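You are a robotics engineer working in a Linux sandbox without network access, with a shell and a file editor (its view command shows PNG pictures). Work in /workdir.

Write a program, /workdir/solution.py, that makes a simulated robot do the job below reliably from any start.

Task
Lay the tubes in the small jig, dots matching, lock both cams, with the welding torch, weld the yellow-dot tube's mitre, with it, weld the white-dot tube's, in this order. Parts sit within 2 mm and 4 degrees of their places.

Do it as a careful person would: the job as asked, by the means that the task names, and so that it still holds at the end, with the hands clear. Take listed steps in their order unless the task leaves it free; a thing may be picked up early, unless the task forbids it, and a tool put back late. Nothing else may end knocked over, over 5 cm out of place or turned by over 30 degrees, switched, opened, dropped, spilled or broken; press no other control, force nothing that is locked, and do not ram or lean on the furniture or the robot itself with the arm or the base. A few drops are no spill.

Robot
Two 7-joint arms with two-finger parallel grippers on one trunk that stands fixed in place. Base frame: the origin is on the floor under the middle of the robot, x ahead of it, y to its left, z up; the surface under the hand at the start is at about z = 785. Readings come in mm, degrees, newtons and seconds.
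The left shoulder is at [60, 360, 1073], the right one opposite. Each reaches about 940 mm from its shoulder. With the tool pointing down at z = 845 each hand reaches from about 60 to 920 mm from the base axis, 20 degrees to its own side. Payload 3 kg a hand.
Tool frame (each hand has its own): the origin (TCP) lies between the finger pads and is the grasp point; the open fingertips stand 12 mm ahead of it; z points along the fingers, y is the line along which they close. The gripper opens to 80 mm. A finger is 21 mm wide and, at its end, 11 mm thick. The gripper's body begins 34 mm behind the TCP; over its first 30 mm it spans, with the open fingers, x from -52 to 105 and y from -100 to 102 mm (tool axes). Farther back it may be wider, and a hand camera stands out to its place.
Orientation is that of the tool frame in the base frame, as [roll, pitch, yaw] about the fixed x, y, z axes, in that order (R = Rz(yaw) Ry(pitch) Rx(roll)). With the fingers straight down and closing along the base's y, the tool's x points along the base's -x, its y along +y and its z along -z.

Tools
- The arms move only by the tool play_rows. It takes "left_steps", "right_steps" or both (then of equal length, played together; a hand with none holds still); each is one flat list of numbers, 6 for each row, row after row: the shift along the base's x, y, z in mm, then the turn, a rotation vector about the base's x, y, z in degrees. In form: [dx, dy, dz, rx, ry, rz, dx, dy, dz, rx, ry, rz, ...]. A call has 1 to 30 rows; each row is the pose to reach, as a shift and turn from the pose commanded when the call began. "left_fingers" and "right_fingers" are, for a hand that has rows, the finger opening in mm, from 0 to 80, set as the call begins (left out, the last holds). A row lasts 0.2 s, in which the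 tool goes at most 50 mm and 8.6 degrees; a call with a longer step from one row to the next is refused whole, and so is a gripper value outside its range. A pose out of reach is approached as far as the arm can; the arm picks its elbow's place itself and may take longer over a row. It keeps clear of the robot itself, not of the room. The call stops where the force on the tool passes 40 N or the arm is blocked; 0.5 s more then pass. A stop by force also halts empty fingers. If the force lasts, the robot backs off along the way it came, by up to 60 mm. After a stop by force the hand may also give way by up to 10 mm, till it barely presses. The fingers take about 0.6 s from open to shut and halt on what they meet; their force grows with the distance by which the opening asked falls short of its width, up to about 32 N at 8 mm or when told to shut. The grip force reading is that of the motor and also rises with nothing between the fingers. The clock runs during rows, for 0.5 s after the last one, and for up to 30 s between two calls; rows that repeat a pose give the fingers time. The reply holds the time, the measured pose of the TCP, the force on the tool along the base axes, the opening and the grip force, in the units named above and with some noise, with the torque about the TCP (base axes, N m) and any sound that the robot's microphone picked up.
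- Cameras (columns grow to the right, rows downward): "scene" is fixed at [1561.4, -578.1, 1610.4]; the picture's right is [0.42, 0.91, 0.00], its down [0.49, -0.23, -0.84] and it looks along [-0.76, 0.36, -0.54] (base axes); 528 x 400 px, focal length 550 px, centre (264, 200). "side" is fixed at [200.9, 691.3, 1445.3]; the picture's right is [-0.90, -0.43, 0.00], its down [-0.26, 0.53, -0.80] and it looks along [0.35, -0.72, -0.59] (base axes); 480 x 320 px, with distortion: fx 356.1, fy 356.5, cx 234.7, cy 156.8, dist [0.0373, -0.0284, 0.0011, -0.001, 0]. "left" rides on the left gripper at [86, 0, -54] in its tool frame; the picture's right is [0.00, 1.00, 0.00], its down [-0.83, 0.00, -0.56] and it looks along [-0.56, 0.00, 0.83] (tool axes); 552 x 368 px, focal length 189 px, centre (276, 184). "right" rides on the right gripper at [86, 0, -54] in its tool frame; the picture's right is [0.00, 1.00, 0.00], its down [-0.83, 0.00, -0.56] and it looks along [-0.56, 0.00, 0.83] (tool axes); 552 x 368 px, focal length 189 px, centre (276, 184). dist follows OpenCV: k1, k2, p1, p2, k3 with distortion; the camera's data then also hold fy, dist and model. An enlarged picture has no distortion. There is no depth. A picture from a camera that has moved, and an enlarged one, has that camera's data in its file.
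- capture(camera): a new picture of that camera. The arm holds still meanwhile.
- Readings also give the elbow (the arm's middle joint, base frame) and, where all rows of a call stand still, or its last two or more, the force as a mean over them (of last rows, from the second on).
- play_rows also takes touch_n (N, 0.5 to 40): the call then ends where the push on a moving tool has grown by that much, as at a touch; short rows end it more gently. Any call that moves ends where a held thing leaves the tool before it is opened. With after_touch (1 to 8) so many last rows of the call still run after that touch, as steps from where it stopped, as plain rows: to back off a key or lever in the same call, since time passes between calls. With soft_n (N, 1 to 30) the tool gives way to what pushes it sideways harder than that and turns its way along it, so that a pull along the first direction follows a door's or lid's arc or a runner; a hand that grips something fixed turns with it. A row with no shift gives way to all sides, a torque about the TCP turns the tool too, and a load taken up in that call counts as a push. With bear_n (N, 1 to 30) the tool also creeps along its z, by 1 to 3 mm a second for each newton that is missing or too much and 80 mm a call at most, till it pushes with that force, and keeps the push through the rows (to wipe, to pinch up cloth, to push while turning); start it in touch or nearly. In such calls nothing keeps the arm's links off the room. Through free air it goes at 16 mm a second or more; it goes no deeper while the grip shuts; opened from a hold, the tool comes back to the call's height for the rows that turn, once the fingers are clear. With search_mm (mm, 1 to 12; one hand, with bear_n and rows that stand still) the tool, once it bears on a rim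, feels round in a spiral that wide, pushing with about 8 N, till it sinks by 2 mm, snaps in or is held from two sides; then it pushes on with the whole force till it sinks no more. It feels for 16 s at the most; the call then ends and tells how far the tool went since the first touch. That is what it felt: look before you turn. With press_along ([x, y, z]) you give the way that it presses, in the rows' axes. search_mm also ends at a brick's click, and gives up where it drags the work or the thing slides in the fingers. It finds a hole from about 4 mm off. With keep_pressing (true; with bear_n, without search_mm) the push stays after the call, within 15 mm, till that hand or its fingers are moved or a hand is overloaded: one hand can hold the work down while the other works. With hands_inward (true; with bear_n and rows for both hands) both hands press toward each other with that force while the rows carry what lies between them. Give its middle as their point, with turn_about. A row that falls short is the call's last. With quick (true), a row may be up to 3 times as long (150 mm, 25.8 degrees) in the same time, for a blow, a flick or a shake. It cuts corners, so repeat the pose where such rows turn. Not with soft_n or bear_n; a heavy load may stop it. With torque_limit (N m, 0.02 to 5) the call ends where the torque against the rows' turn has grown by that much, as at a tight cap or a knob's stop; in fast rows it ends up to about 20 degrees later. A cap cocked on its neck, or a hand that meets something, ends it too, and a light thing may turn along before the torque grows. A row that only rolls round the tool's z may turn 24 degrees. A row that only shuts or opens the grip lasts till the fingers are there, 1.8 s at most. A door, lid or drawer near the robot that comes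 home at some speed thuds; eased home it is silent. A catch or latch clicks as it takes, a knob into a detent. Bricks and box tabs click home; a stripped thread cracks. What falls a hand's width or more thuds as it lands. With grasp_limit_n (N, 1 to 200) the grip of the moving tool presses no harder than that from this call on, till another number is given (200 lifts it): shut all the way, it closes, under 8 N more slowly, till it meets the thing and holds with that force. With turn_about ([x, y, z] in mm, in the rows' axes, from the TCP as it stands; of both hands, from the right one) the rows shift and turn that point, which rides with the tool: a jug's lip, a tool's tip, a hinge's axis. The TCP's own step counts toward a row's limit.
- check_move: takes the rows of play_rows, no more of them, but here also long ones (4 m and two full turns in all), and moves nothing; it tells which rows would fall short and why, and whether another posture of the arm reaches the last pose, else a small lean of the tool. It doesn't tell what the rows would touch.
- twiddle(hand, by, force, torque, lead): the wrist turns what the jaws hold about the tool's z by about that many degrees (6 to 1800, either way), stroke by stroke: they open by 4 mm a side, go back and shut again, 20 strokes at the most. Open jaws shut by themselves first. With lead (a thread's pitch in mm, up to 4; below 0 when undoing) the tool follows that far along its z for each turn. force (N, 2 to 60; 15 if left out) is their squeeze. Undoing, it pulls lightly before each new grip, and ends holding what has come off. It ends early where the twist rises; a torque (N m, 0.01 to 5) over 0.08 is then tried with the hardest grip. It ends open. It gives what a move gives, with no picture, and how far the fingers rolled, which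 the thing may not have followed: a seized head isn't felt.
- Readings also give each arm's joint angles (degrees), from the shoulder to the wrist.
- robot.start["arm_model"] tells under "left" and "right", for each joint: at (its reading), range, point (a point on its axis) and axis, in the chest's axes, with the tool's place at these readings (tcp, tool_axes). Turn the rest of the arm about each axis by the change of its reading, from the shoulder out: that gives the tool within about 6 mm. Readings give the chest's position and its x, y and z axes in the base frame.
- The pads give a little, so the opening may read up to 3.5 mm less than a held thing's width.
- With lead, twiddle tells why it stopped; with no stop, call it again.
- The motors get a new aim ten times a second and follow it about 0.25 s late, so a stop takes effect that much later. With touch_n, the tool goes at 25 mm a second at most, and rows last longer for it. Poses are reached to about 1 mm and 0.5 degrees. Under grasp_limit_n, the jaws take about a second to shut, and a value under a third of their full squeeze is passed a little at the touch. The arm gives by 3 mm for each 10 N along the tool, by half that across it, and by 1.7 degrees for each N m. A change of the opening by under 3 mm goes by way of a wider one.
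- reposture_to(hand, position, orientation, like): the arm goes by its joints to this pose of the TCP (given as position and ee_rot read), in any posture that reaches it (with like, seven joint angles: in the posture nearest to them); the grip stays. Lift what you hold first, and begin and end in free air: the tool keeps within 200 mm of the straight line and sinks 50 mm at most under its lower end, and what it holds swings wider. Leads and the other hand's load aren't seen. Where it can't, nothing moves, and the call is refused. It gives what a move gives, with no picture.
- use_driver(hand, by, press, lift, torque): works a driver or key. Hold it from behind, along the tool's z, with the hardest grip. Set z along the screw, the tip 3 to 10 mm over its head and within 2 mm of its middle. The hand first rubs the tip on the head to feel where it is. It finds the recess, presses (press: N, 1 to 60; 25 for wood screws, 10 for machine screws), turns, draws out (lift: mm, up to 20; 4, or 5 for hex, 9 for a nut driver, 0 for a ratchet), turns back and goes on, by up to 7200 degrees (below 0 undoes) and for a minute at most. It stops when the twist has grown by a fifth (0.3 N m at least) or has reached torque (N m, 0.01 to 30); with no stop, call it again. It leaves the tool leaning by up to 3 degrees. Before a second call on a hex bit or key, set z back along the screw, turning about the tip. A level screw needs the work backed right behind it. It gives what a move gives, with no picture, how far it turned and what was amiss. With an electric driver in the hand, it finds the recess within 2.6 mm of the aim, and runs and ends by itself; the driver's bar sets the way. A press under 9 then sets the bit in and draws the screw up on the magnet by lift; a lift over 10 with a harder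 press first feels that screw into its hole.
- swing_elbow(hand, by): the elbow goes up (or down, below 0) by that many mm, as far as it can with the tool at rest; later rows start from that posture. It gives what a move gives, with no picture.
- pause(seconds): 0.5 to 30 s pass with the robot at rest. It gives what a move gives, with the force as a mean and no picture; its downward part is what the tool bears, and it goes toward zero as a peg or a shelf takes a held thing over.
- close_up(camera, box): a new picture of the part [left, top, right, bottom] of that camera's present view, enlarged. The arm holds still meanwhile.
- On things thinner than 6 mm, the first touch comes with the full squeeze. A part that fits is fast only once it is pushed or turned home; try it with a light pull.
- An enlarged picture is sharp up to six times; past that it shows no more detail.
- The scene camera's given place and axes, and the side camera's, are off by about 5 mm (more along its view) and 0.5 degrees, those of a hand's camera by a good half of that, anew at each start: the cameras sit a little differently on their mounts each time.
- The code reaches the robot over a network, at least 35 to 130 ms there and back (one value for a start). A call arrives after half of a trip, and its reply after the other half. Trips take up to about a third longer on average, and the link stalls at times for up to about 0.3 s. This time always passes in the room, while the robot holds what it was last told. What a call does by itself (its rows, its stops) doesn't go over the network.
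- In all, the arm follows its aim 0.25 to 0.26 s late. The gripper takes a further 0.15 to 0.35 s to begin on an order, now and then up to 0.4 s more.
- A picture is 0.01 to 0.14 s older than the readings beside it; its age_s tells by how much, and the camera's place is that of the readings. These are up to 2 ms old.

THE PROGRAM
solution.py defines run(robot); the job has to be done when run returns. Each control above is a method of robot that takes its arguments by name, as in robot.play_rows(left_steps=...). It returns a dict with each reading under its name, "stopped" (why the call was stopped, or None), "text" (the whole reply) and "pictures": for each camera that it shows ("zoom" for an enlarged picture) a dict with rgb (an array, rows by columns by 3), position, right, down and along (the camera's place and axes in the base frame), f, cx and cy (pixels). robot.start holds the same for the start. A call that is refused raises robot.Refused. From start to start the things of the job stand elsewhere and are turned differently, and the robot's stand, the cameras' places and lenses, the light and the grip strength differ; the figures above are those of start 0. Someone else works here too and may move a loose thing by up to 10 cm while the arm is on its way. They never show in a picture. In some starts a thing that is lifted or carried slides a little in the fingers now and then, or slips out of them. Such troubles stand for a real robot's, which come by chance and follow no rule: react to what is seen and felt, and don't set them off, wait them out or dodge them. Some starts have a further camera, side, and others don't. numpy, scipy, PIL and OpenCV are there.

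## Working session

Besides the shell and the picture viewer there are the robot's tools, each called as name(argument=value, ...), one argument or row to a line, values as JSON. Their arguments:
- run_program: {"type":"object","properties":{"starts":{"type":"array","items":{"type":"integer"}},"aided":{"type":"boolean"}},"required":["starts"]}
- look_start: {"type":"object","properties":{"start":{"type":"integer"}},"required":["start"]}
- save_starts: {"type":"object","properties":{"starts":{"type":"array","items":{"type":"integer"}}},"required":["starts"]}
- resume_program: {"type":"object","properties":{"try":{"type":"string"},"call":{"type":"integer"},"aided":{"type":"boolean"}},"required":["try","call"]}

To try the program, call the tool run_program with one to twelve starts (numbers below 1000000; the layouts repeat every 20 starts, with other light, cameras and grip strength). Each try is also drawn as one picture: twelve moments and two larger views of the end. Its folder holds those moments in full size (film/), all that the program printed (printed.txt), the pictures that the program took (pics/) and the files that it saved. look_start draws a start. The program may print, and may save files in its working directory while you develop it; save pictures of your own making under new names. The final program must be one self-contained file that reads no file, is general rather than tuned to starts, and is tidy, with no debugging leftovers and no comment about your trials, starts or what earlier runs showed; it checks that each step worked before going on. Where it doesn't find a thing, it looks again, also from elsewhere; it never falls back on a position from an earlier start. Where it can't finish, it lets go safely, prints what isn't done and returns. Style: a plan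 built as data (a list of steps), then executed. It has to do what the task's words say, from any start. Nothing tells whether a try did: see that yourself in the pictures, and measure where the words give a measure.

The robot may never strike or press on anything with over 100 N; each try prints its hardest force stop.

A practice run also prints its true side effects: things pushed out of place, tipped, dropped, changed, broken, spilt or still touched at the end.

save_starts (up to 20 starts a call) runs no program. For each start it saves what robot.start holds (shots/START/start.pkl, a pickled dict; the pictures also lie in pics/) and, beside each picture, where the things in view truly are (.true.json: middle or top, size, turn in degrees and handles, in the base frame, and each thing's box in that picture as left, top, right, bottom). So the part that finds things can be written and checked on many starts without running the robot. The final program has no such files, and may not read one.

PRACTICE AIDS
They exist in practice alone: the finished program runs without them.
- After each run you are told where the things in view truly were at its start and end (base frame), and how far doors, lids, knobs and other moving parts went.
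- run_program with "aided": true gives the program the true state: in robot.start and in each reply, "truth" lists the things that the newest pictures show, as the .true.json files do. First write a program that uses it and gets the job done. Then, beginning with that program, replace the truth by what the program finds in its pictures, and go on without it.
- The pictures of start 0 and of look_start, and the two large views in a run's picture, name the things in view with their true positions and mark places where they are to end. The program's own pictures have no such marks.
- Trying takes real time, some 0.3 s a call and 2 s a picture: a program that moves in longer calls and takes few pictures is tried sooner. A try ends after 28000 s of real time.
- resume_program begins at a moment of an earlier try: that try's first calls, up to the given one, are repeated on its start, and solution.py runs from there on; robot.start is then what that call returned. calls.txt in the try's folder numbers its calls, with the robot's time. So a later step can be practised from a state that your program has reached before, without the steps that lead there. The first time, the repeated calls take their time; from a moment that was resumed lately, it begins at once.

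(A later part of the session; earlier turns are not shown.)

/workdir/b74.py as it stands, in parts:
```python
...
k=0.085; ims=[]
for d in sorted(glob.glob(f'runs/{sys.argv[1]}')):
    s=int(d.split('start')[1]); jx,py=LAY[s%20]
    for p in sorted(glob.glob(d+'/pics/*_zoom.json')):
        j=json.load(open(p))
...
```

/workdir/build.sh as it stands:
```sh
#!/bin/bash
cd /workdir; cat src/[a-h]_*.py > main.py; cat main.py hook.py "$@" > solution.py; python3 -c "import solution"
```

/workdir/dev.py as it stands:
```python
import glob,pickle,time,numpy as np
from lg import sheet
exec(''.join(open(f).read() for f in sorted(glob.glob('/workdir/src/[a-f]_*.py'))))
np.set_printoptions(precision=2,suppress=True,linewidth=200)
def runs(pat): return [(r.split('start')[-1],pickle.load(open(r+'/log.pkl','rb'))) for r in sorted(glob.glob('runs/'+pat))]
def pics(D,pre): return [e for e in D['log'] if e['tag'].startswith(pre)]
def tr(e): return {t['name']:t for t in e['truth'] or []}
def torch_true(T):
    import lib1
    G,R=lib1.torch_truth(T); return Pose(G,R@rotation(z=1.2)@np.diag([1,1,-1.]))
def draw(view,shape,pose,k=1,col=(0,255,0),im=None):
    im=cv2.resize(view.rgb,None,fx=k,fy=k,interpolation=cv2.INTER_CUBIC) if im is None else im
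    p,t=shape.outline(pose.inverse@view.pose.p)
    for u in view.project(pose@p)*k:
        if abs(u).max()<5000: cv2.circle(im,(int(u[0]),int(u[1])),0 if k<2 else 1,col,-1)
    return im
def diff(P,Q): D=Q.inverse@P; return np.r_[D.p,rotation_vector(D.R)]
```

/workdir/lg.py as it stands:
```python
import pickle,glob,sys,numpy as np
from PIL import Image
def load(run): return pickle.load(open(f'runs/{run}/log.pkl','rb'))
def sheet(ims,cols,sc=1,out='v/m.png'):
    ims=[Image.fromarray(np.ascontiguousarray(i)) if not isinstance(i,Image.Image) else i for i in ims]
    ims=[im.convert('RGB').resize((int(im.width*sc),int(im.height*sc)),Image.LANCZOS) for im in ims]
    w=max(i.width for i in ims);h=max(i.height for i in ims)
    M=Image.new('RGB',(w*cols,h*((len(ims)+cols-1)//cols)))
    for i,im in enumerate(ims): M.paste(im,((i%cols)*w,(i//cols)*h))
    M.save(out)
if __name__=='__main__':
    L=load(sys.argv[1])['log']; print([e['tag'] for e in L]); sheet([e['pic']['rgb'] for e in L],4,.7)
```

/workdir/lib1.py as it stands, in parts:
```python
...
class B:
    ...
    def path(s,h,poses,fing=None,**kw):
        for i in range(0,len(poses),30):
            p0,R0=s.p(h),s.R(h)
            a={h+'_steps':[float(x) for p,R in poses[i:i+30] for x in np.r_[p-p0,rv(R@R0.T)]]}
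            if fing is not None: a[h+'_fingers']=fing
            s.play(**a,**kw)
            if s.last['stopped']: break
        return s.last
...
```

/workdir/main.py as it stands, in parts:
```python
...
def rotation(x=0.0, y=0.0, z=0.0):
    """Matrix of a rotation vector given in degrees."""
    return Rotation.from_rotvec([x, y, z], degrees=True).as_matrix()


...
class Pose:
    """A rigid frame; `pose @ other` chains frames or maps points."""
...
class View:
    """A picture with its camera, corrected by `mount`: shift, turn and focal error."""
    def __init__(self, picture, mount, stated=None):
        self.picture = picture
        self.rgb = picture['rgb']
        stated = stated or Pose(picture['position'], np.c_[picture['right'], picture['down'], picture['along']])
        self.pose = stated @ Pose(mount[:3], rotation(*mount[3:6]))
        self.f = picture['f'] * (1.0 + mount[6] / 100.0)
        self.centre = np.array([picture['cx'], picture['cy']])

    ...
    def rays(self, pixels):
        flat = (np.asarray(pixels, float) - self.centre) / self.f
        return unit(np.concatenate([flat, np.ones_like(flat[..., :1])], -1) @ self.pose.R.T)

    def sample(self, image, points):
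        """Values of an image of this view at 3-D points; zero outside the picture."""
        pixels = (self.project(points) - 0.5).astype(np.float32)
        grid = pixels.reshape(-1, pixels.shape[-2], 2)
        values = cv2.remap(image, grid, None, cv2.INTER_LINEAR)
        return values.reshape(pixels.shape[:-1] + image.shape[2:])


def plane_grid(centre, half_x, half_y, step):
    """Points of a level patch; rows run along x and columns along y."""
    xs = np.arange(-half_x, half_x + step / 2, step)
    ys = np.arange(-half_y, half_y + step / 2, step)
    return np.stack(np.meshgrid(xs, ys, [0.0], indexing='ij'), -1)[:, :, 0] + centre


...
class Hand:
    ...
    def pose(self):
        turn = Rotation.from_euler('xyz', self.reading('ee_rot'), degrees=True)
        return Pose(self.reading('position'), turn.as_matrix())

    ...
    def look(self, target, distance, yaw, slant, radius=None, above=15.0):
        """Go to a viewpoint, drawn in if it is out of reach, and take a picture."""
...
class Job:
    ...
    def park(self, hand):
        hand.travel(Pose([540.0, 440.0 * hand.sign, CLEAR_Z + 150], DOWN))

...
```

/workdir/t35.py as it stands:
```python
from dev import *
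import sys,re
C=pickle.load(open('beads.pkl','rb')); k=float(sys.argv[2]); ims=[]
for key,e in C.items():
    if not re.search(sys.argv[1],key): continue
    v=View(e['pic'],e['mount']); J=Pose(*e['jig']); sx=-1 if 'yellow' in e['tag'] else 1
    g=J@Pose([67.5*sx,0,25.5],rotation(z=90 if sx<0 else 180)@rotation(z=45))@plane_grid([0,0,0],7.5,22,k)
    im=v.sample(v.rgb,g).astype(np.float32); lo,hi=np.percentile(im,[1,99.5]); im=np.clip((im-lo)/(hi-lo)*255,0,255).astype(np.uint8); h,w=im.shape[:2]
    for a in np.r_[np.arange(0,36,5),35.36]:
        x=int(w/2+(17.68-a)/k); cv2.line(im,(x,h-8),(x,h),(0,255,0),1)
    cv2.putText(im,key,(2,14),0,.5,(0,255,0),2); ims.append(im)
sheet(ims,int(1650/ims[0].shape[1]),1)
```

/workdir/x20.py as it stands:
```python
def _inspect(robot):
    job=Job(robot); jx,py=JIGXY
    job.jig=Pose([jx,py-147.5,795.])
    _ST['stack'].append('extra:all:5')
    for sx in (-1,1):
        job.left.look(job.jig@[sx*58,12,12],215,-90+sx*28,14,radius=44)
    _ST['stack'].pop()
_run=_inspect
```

```bash
cd /workdir; cat > insp.sh <<'E'
#!/bin/bash
# insp.sh START : build a solution that only photographs both corners of the finished frame
python3 - $1 <<'P' > /tmp/jxy.py
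import sys
LAY={0:(615,10),1:(465,10),2:(515,-40),3:(665,-40),6:(665,-40),4:(665,60),9:(665,60),5:(615,60),15:(615,60),7:(565,10),8:(565,10),10:(665,110),11:(515,-40),17:(515,-40),12:(515,10),13:(565,110),16:(565,110),18:(565,110),14:(565,-40),19:(615,110)}
print('JIGXY=',LAY[int(sys.argv[1])%20])
P
./build.sh /tmp/jxy.py x20.py
E
chmod +x insp.sh; ./insp.sh 322
```

```text
(no output)
```

resume_program(
  try="073_start322",
  call=265,
)

```text
start 322: the program ran to its end; ended at 476 s after 6 calls; force stops 0; side effects: none; picture: runs/075_start322/film.png
truly, at the start (base frame, mm): mitred bar middle [501.0, 124.0, 797.0], turned 60.0 degrees; yellow-dot tube middle [414.0, 231.0, 797.0], turned -156.0 degrees; white-dot tube middle [556.0, 271.0, 797.0], turned -43.0 degrees; welding torch middle [498.0, -421.0, 801.0], turned -4.0 degrees; butt joint plate middle [664.0, 290.0, 787.0], turned -90.0 degrees; butt joint plate middle [716.0, 290.0, 787.0], turned -90.0 degrees; box section offcut middle [730.0, 492.0, 812.0], turned 0.0 degrees; near clamp handle middle [901.0, -381.0, 950.0], turned to -0.0 degrees (shut 0.0, open 60.0); near clamp arm middle [869.0, -381.0, 900.0], turned to 1.3 degrees (shut 0.0, open 85.0); angle bracket middle [687.0, -150.0, 804.0], turned -90.0 degrees; torch trigger middle [509.0, -402.0, 802.0], turned to -0.0 degrees (shut 0.0, open 8.0); fillet base plate middle [670.0, -150.0, 787.0], turned -90.0 degrees; near frame rail middle [846.0, -108.0, 869.0], turned -90.0 degrees; torch cable middle [815.0, -464.0, 850.0]; white cam lever middle [570.0, -40.0, 811.0], turned to 90.0 degrees (shut 0.0, open 90.0); square tube middle [864.0, 462.0, 865.0], turned 0.0 degrees
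truly, at the end (base frame, mm): mitred bar middle [515.0, -187.0, 812.0], turned -90.0 degrees; yellow-dot tube middle [447.0, -130.0, 808.0], turned -90.0 degrees; white-dot tube middle [582.0, -130.0, 807.0], turned -90.0 degrees; welding torch middle [497.0, -423.0, 802.0], turned -2.0 degrees; angle bracket middle [687.0, -150.0, 804.0], turned -90.0 degrees; fillet base plate middle [670.0, -150.0, 787.0], turned -90.0 degrees; white cam lever middle [582.0, -28.0, 811.0], turned to 0.8 degrees (shut 0.0, open 90.0); yellow cam lever middle [448.0, -28.0, 811.0], turned to 0.5 degrees (shut 0.0, open 90.0); channel offcut middle [710.0, -21.0, 810.0], turned -90.0 degrees; torch trigger middle [507.0, -404.0, 802.0], turned to -0.0 degrees (shut 0.0, open 8.0); near frame rail middle [846.0, -108.0, 869.0], turned -90.0 degrees; channel offcut middle [710.0, 56.0, 810.0], turned -92.0 degrees; gas nozzle middle [378.0, -542.0, 802.0], turned -2.0 degrees; torch cable middle [800.0, -461.0, 848.0]; near clamp arm middle [869.0, -381.0, 900.0], turned to 1.3 degrees (shut 0.0, open 85.0); near clamp handle middle [901.0, -381.0, 950.0], turned to -0.0 degrees (shut 0.0, open 60.0)
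truly, parts that move: near clamp handle turns from 0 (shut) to 60 (open) degrees: -0 at the start, -0 to -0 on the way, -0 at the end; near clamp arm turns from 0 (shut) to 85 (open) degrees: 1.3 at the start, 1.3 to 1.3 on the way, 1.3 at the end; torch trigger turns from 0 (shut) to 8 (open) degrees: -0 at the start, -0 to -0 on the way, -0 at the end; white cam lever turns from 0 (shut) to 90 (open) degrees: 90 at the start, 0.8 to 90 on the way, 0.8 at the end; yellow cam lever turns from 0 (shut) to 90 (open) degrees: 90 at the start, 0.5 to 90 on the way, 0.5 at the end; first ram pusher slides from 0 (shut) to 25 (open) mm: 21.7 at the start, 21.7 to 21.7 on the way, 21.7 at the end
```

```bash
cd /workdir; cp main.py solution.py; cat > ex.py <<'E'
import pickle,glob,sys,numpy as np,cv2
from lg import sheet
ims=[]
for r in sorted(sum([glob.glob('runs/'+a) for a in sys.argv[3:]],[])):
    D=pickle.load(open(r+'/log.pkl','rb'))
    for e in D['log']:
        if 'extra' in e['tag']:
            im=(255*(e['pic']['rgb']/255.)**0.7).astype(np.uint8).copy(); cv2.putText(im,r[5:],(2,18),0,.6,(0,255,0),2); ims.append(im)
sheet(ims,int(sys.argv[1]),float(sys.argv[2]))
E
python ex.py 2 1.3 '075*'
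```

```text
(no output)
```

View /workdir/v/m.png

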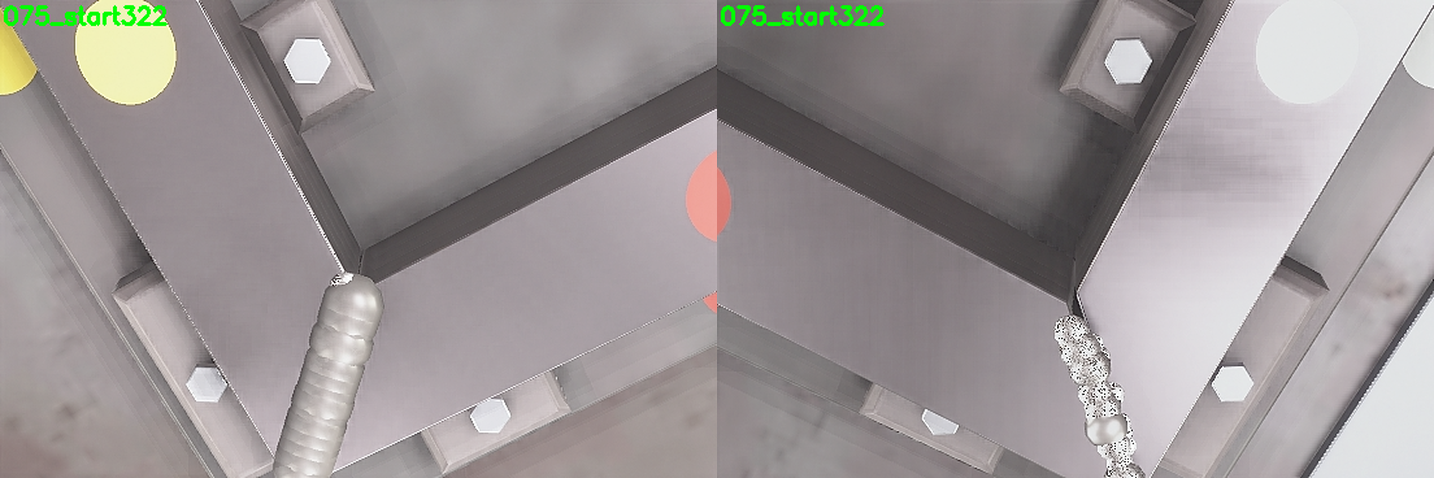

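```bash
cd /workdir; python - <<'E'
import pickle
C=pickle.load(open('beads.pkl','rb'))
print([k for k in C if 'x' in k][-30:])
E
ls -d runs/06[4-9]* runs/07[01]* | tr '\n' ' '
```

```text
['45/161w359x15', '45/163y263x40', '45/163y266x22', '45/163y269x15', '45/163w336x40', '45/163w339x22', '45/163w342x15', '45/169y254x40', '45/169y257x22', '45/169y260x15', '45/169w338x40', '45/169w341x22', '45/169w344x15', '45/169w416x40', '45/169w419x22', '45/169w422x15', '45/170y211x40', '45/170y214x22', '45/170y217x15', '45/170w284x40', '45/170w287x22', '45/170w290x15', '67/253y224x5', '67/253w295x5', '68/253y211x5', '68/253y281x5', '68/253w354x5', '68/253w406x5', '68/253w461x5', '71/253y242x5']
runs/064_start216 runs/064_start235 runs/064_start236 runs/064_start237 runs/064_start243 runs/064_start244 runs/065_start245 runs/065_start247 runs/065_start250 runs/065_start253 runs/065_start258 runs/065_start259 runs/065_start261 runs/065_start269 runs/066_start253 runs/067_start253 runs/068_start253 runs/069_start270 runs/069_start271 runs/069_start272 runs/069_start273 runs/069_start274 runs/069_start275 runs/069_start281 runs/069_start289 runs/070_start289 runs/071_start253 
```

```bash
cd /workdir; python t35.py '^6[78]/253.*x5|^72/' 0.085
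```

```text
(no output)
```

View /workdir/v/m.png

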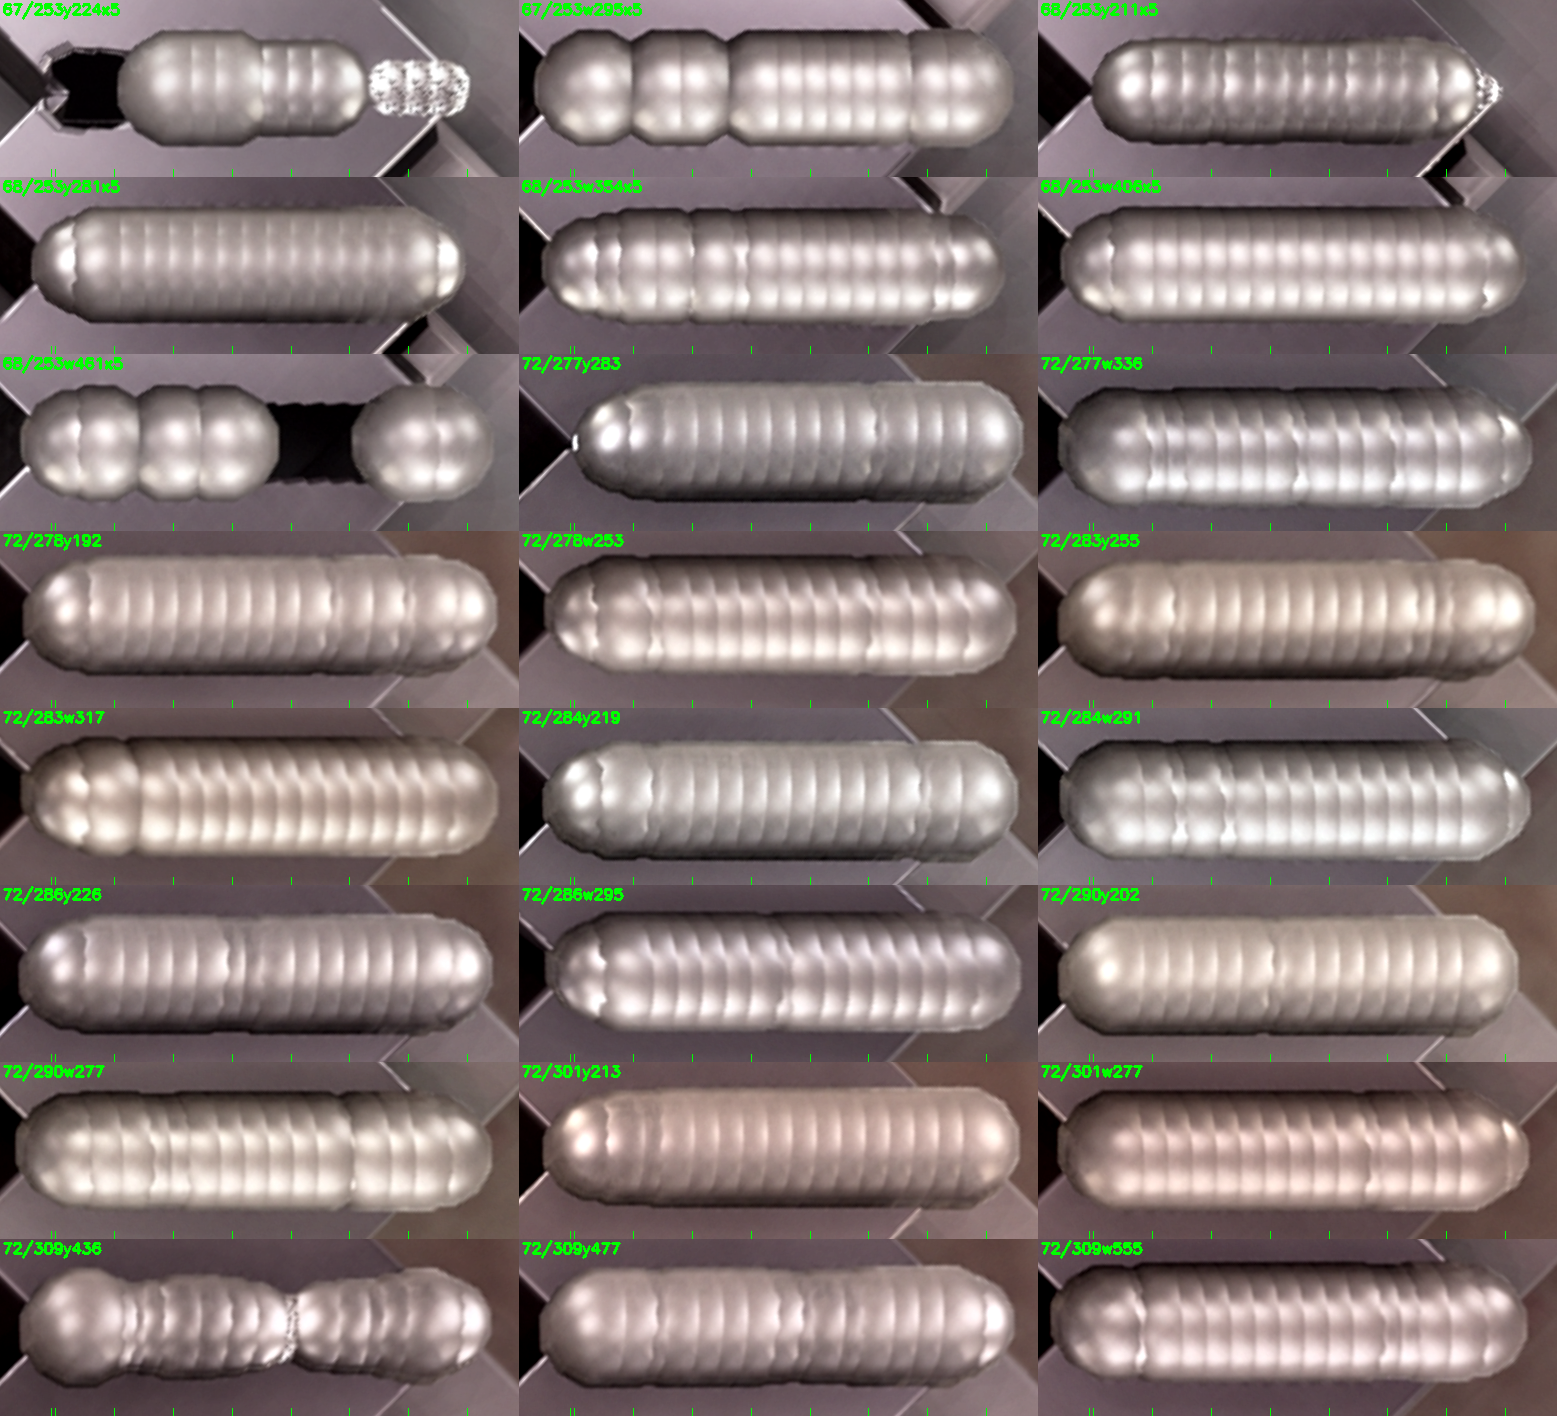

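```bash
cd /workdir; cat > b75.py <<'E'
import sys,glob,json,os,re
import numpy as np, cv2
from PIL import Image
from lg import sheet
from main import *
LAY={0:(615,10),1:(465,10),2:(515,-40),3:(665,-40),6:(665,-40),4:(665,60),9:(665,60),5:(615,60),15:(615,60),7:(565,10),8:(565,10),10:(665,110),11:(515,-40),17:(515,-40),12:(515,10),13:(565,110),16:(565,110),18:(565,110),14:(565,-40),19:(615,110)}
k=float(sys.argv[3]); ims=[]
def strip(v,c,sx,hx,hy,k):
    g=Pose(c,rotation(z=90 if sx<0 else 180)@rotation(z=45))@plane_grid([0,0,0],hx,hy,k)
    return v.sample(v.rgb,g).astype(np.float32),g
for d in sorted(glob.glob(f'runs/{sys.argv[1]}')):
    s=int(d.split('start')[1]); jx,py=LAY[s%20]
    for p in sorted(glob.glob(d+'/pics/*_zoom.json')):
        j=json.load(open(p))
        if not(j['f']>900 and j['position'][2]<1010 and abs(j['right'][0])>0.95): continue
        j['rgb']=np.array(Image.open(p[:-5]+'.png').convert('RGB'))
        v=View(j,np.zeros(7)); sx=-1 if j['position'][0]<jx else 1
        key='%d%s%s'%(s,'y' if sx<0 else 'w',os.path.basename(p)[:3])
        if not re.search(sys.argv[2],key): continue
        ray=v.rays([276,184]); c=v.pose.p+ray*(820.5-v.pose.p[2])/ray[2]
        im,g=strip(v,c,sx,14,28,0.2)
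        f=cv2.GaussianBlur(np.log(im[...,1]+5)-0.5*np.log(im[...,0]+5)-0.5*np.log(im[...,2]+5),(0,0),2)
        box=cv2.blur(f,(195,45))[40:-40,95:-95]; a,b=np.unravel_index(box.argmax(),box.shape); c=g[a+40,b+95]
        im,g=strip(v,c,sx,7,23,k)
        lo,hi=np.percentile(im,[3,99.5]); im=np.clip((im-lo)/(hi-lo)*255,0,255).astype(np.uint8)
        cv2.putText(im,key,(2,14),0,.5,(0,255,0),2); ims.append(im)
sheet(ims,int(1700/ims[0].shape[1]),1)
E
python b75.py '073*' 'w|320y|332y|334y|322y' 0.055
```

```text
(no output)
```

View /workdir/v/m.png

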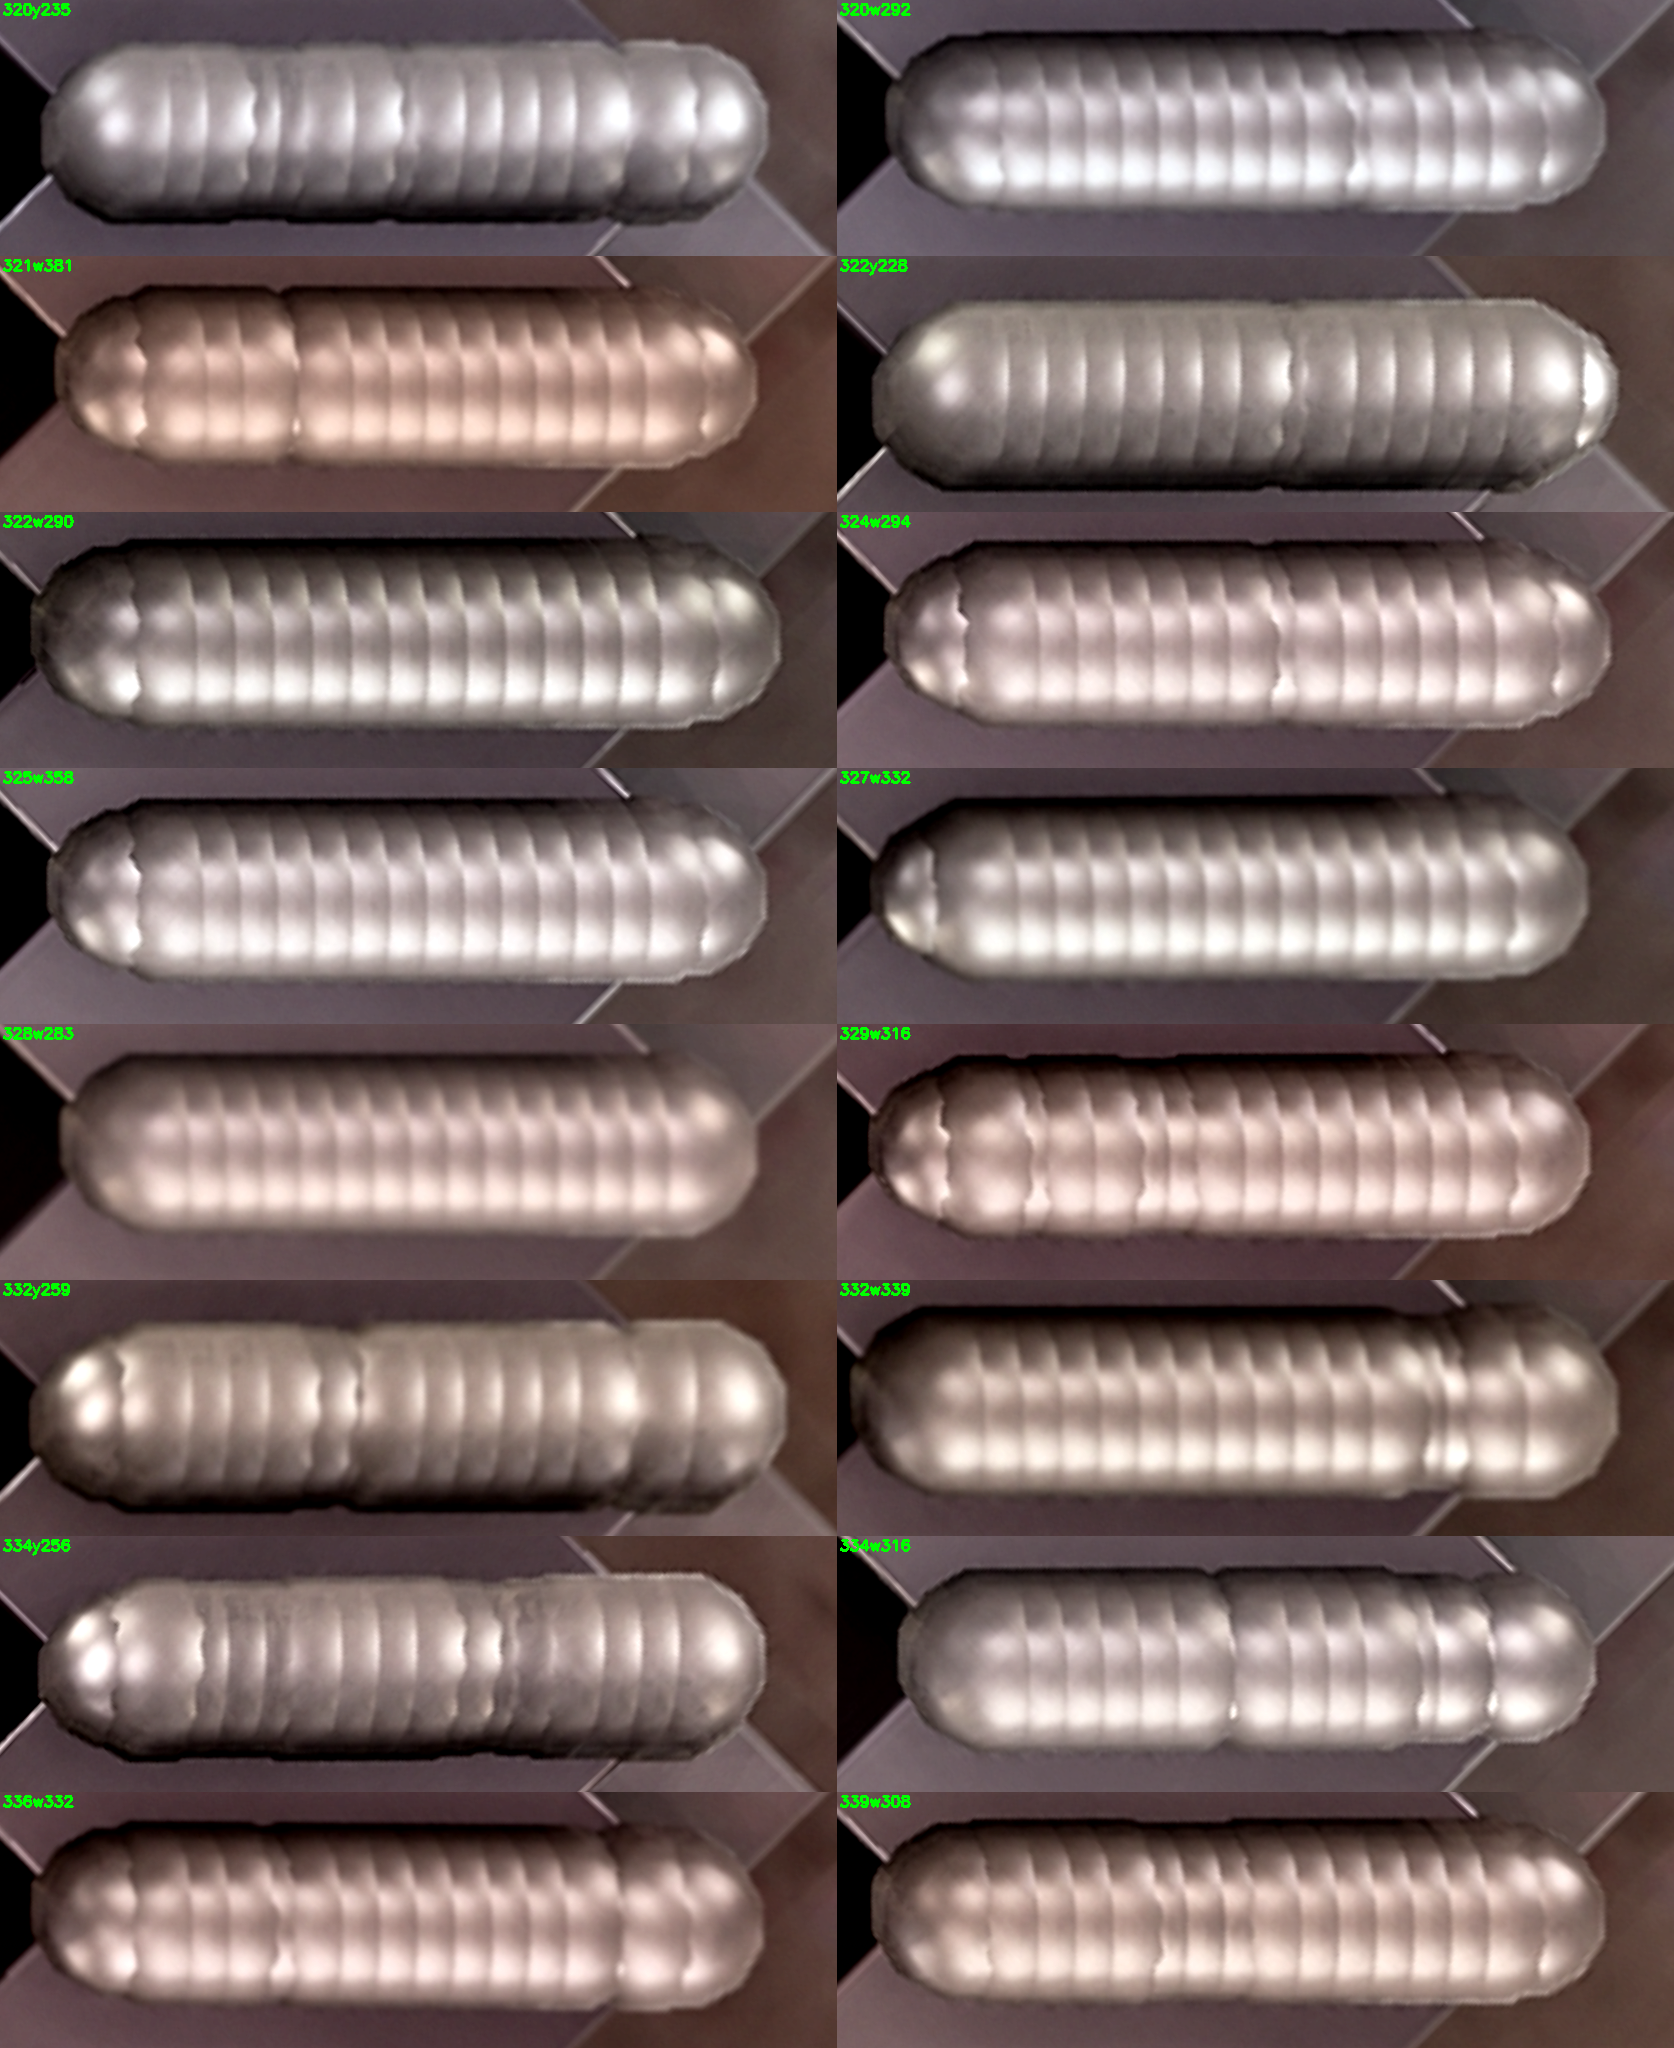

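```bash
cd /workdir; cat > x21.py <<'E'
_plain=_run
def _run(robot):
    _plain(robot); job=_ST['job']
    if job.jig is None: return
    _ST['stack'].append('extra:all:5')
    try:
        for sx in (-1,1):
            job.left.look(job.jig@[sx*62,6,14],215,-90+sx*28,12,radius=46)
        job.park(job.left)
    except Setback as e: print('inspection:',e)
    _ST['stack'].pop()
E
./build.sh x21.py; cmp main.py old/final_073.py && echo main-unchanged
```

```text
main-unchanged
```

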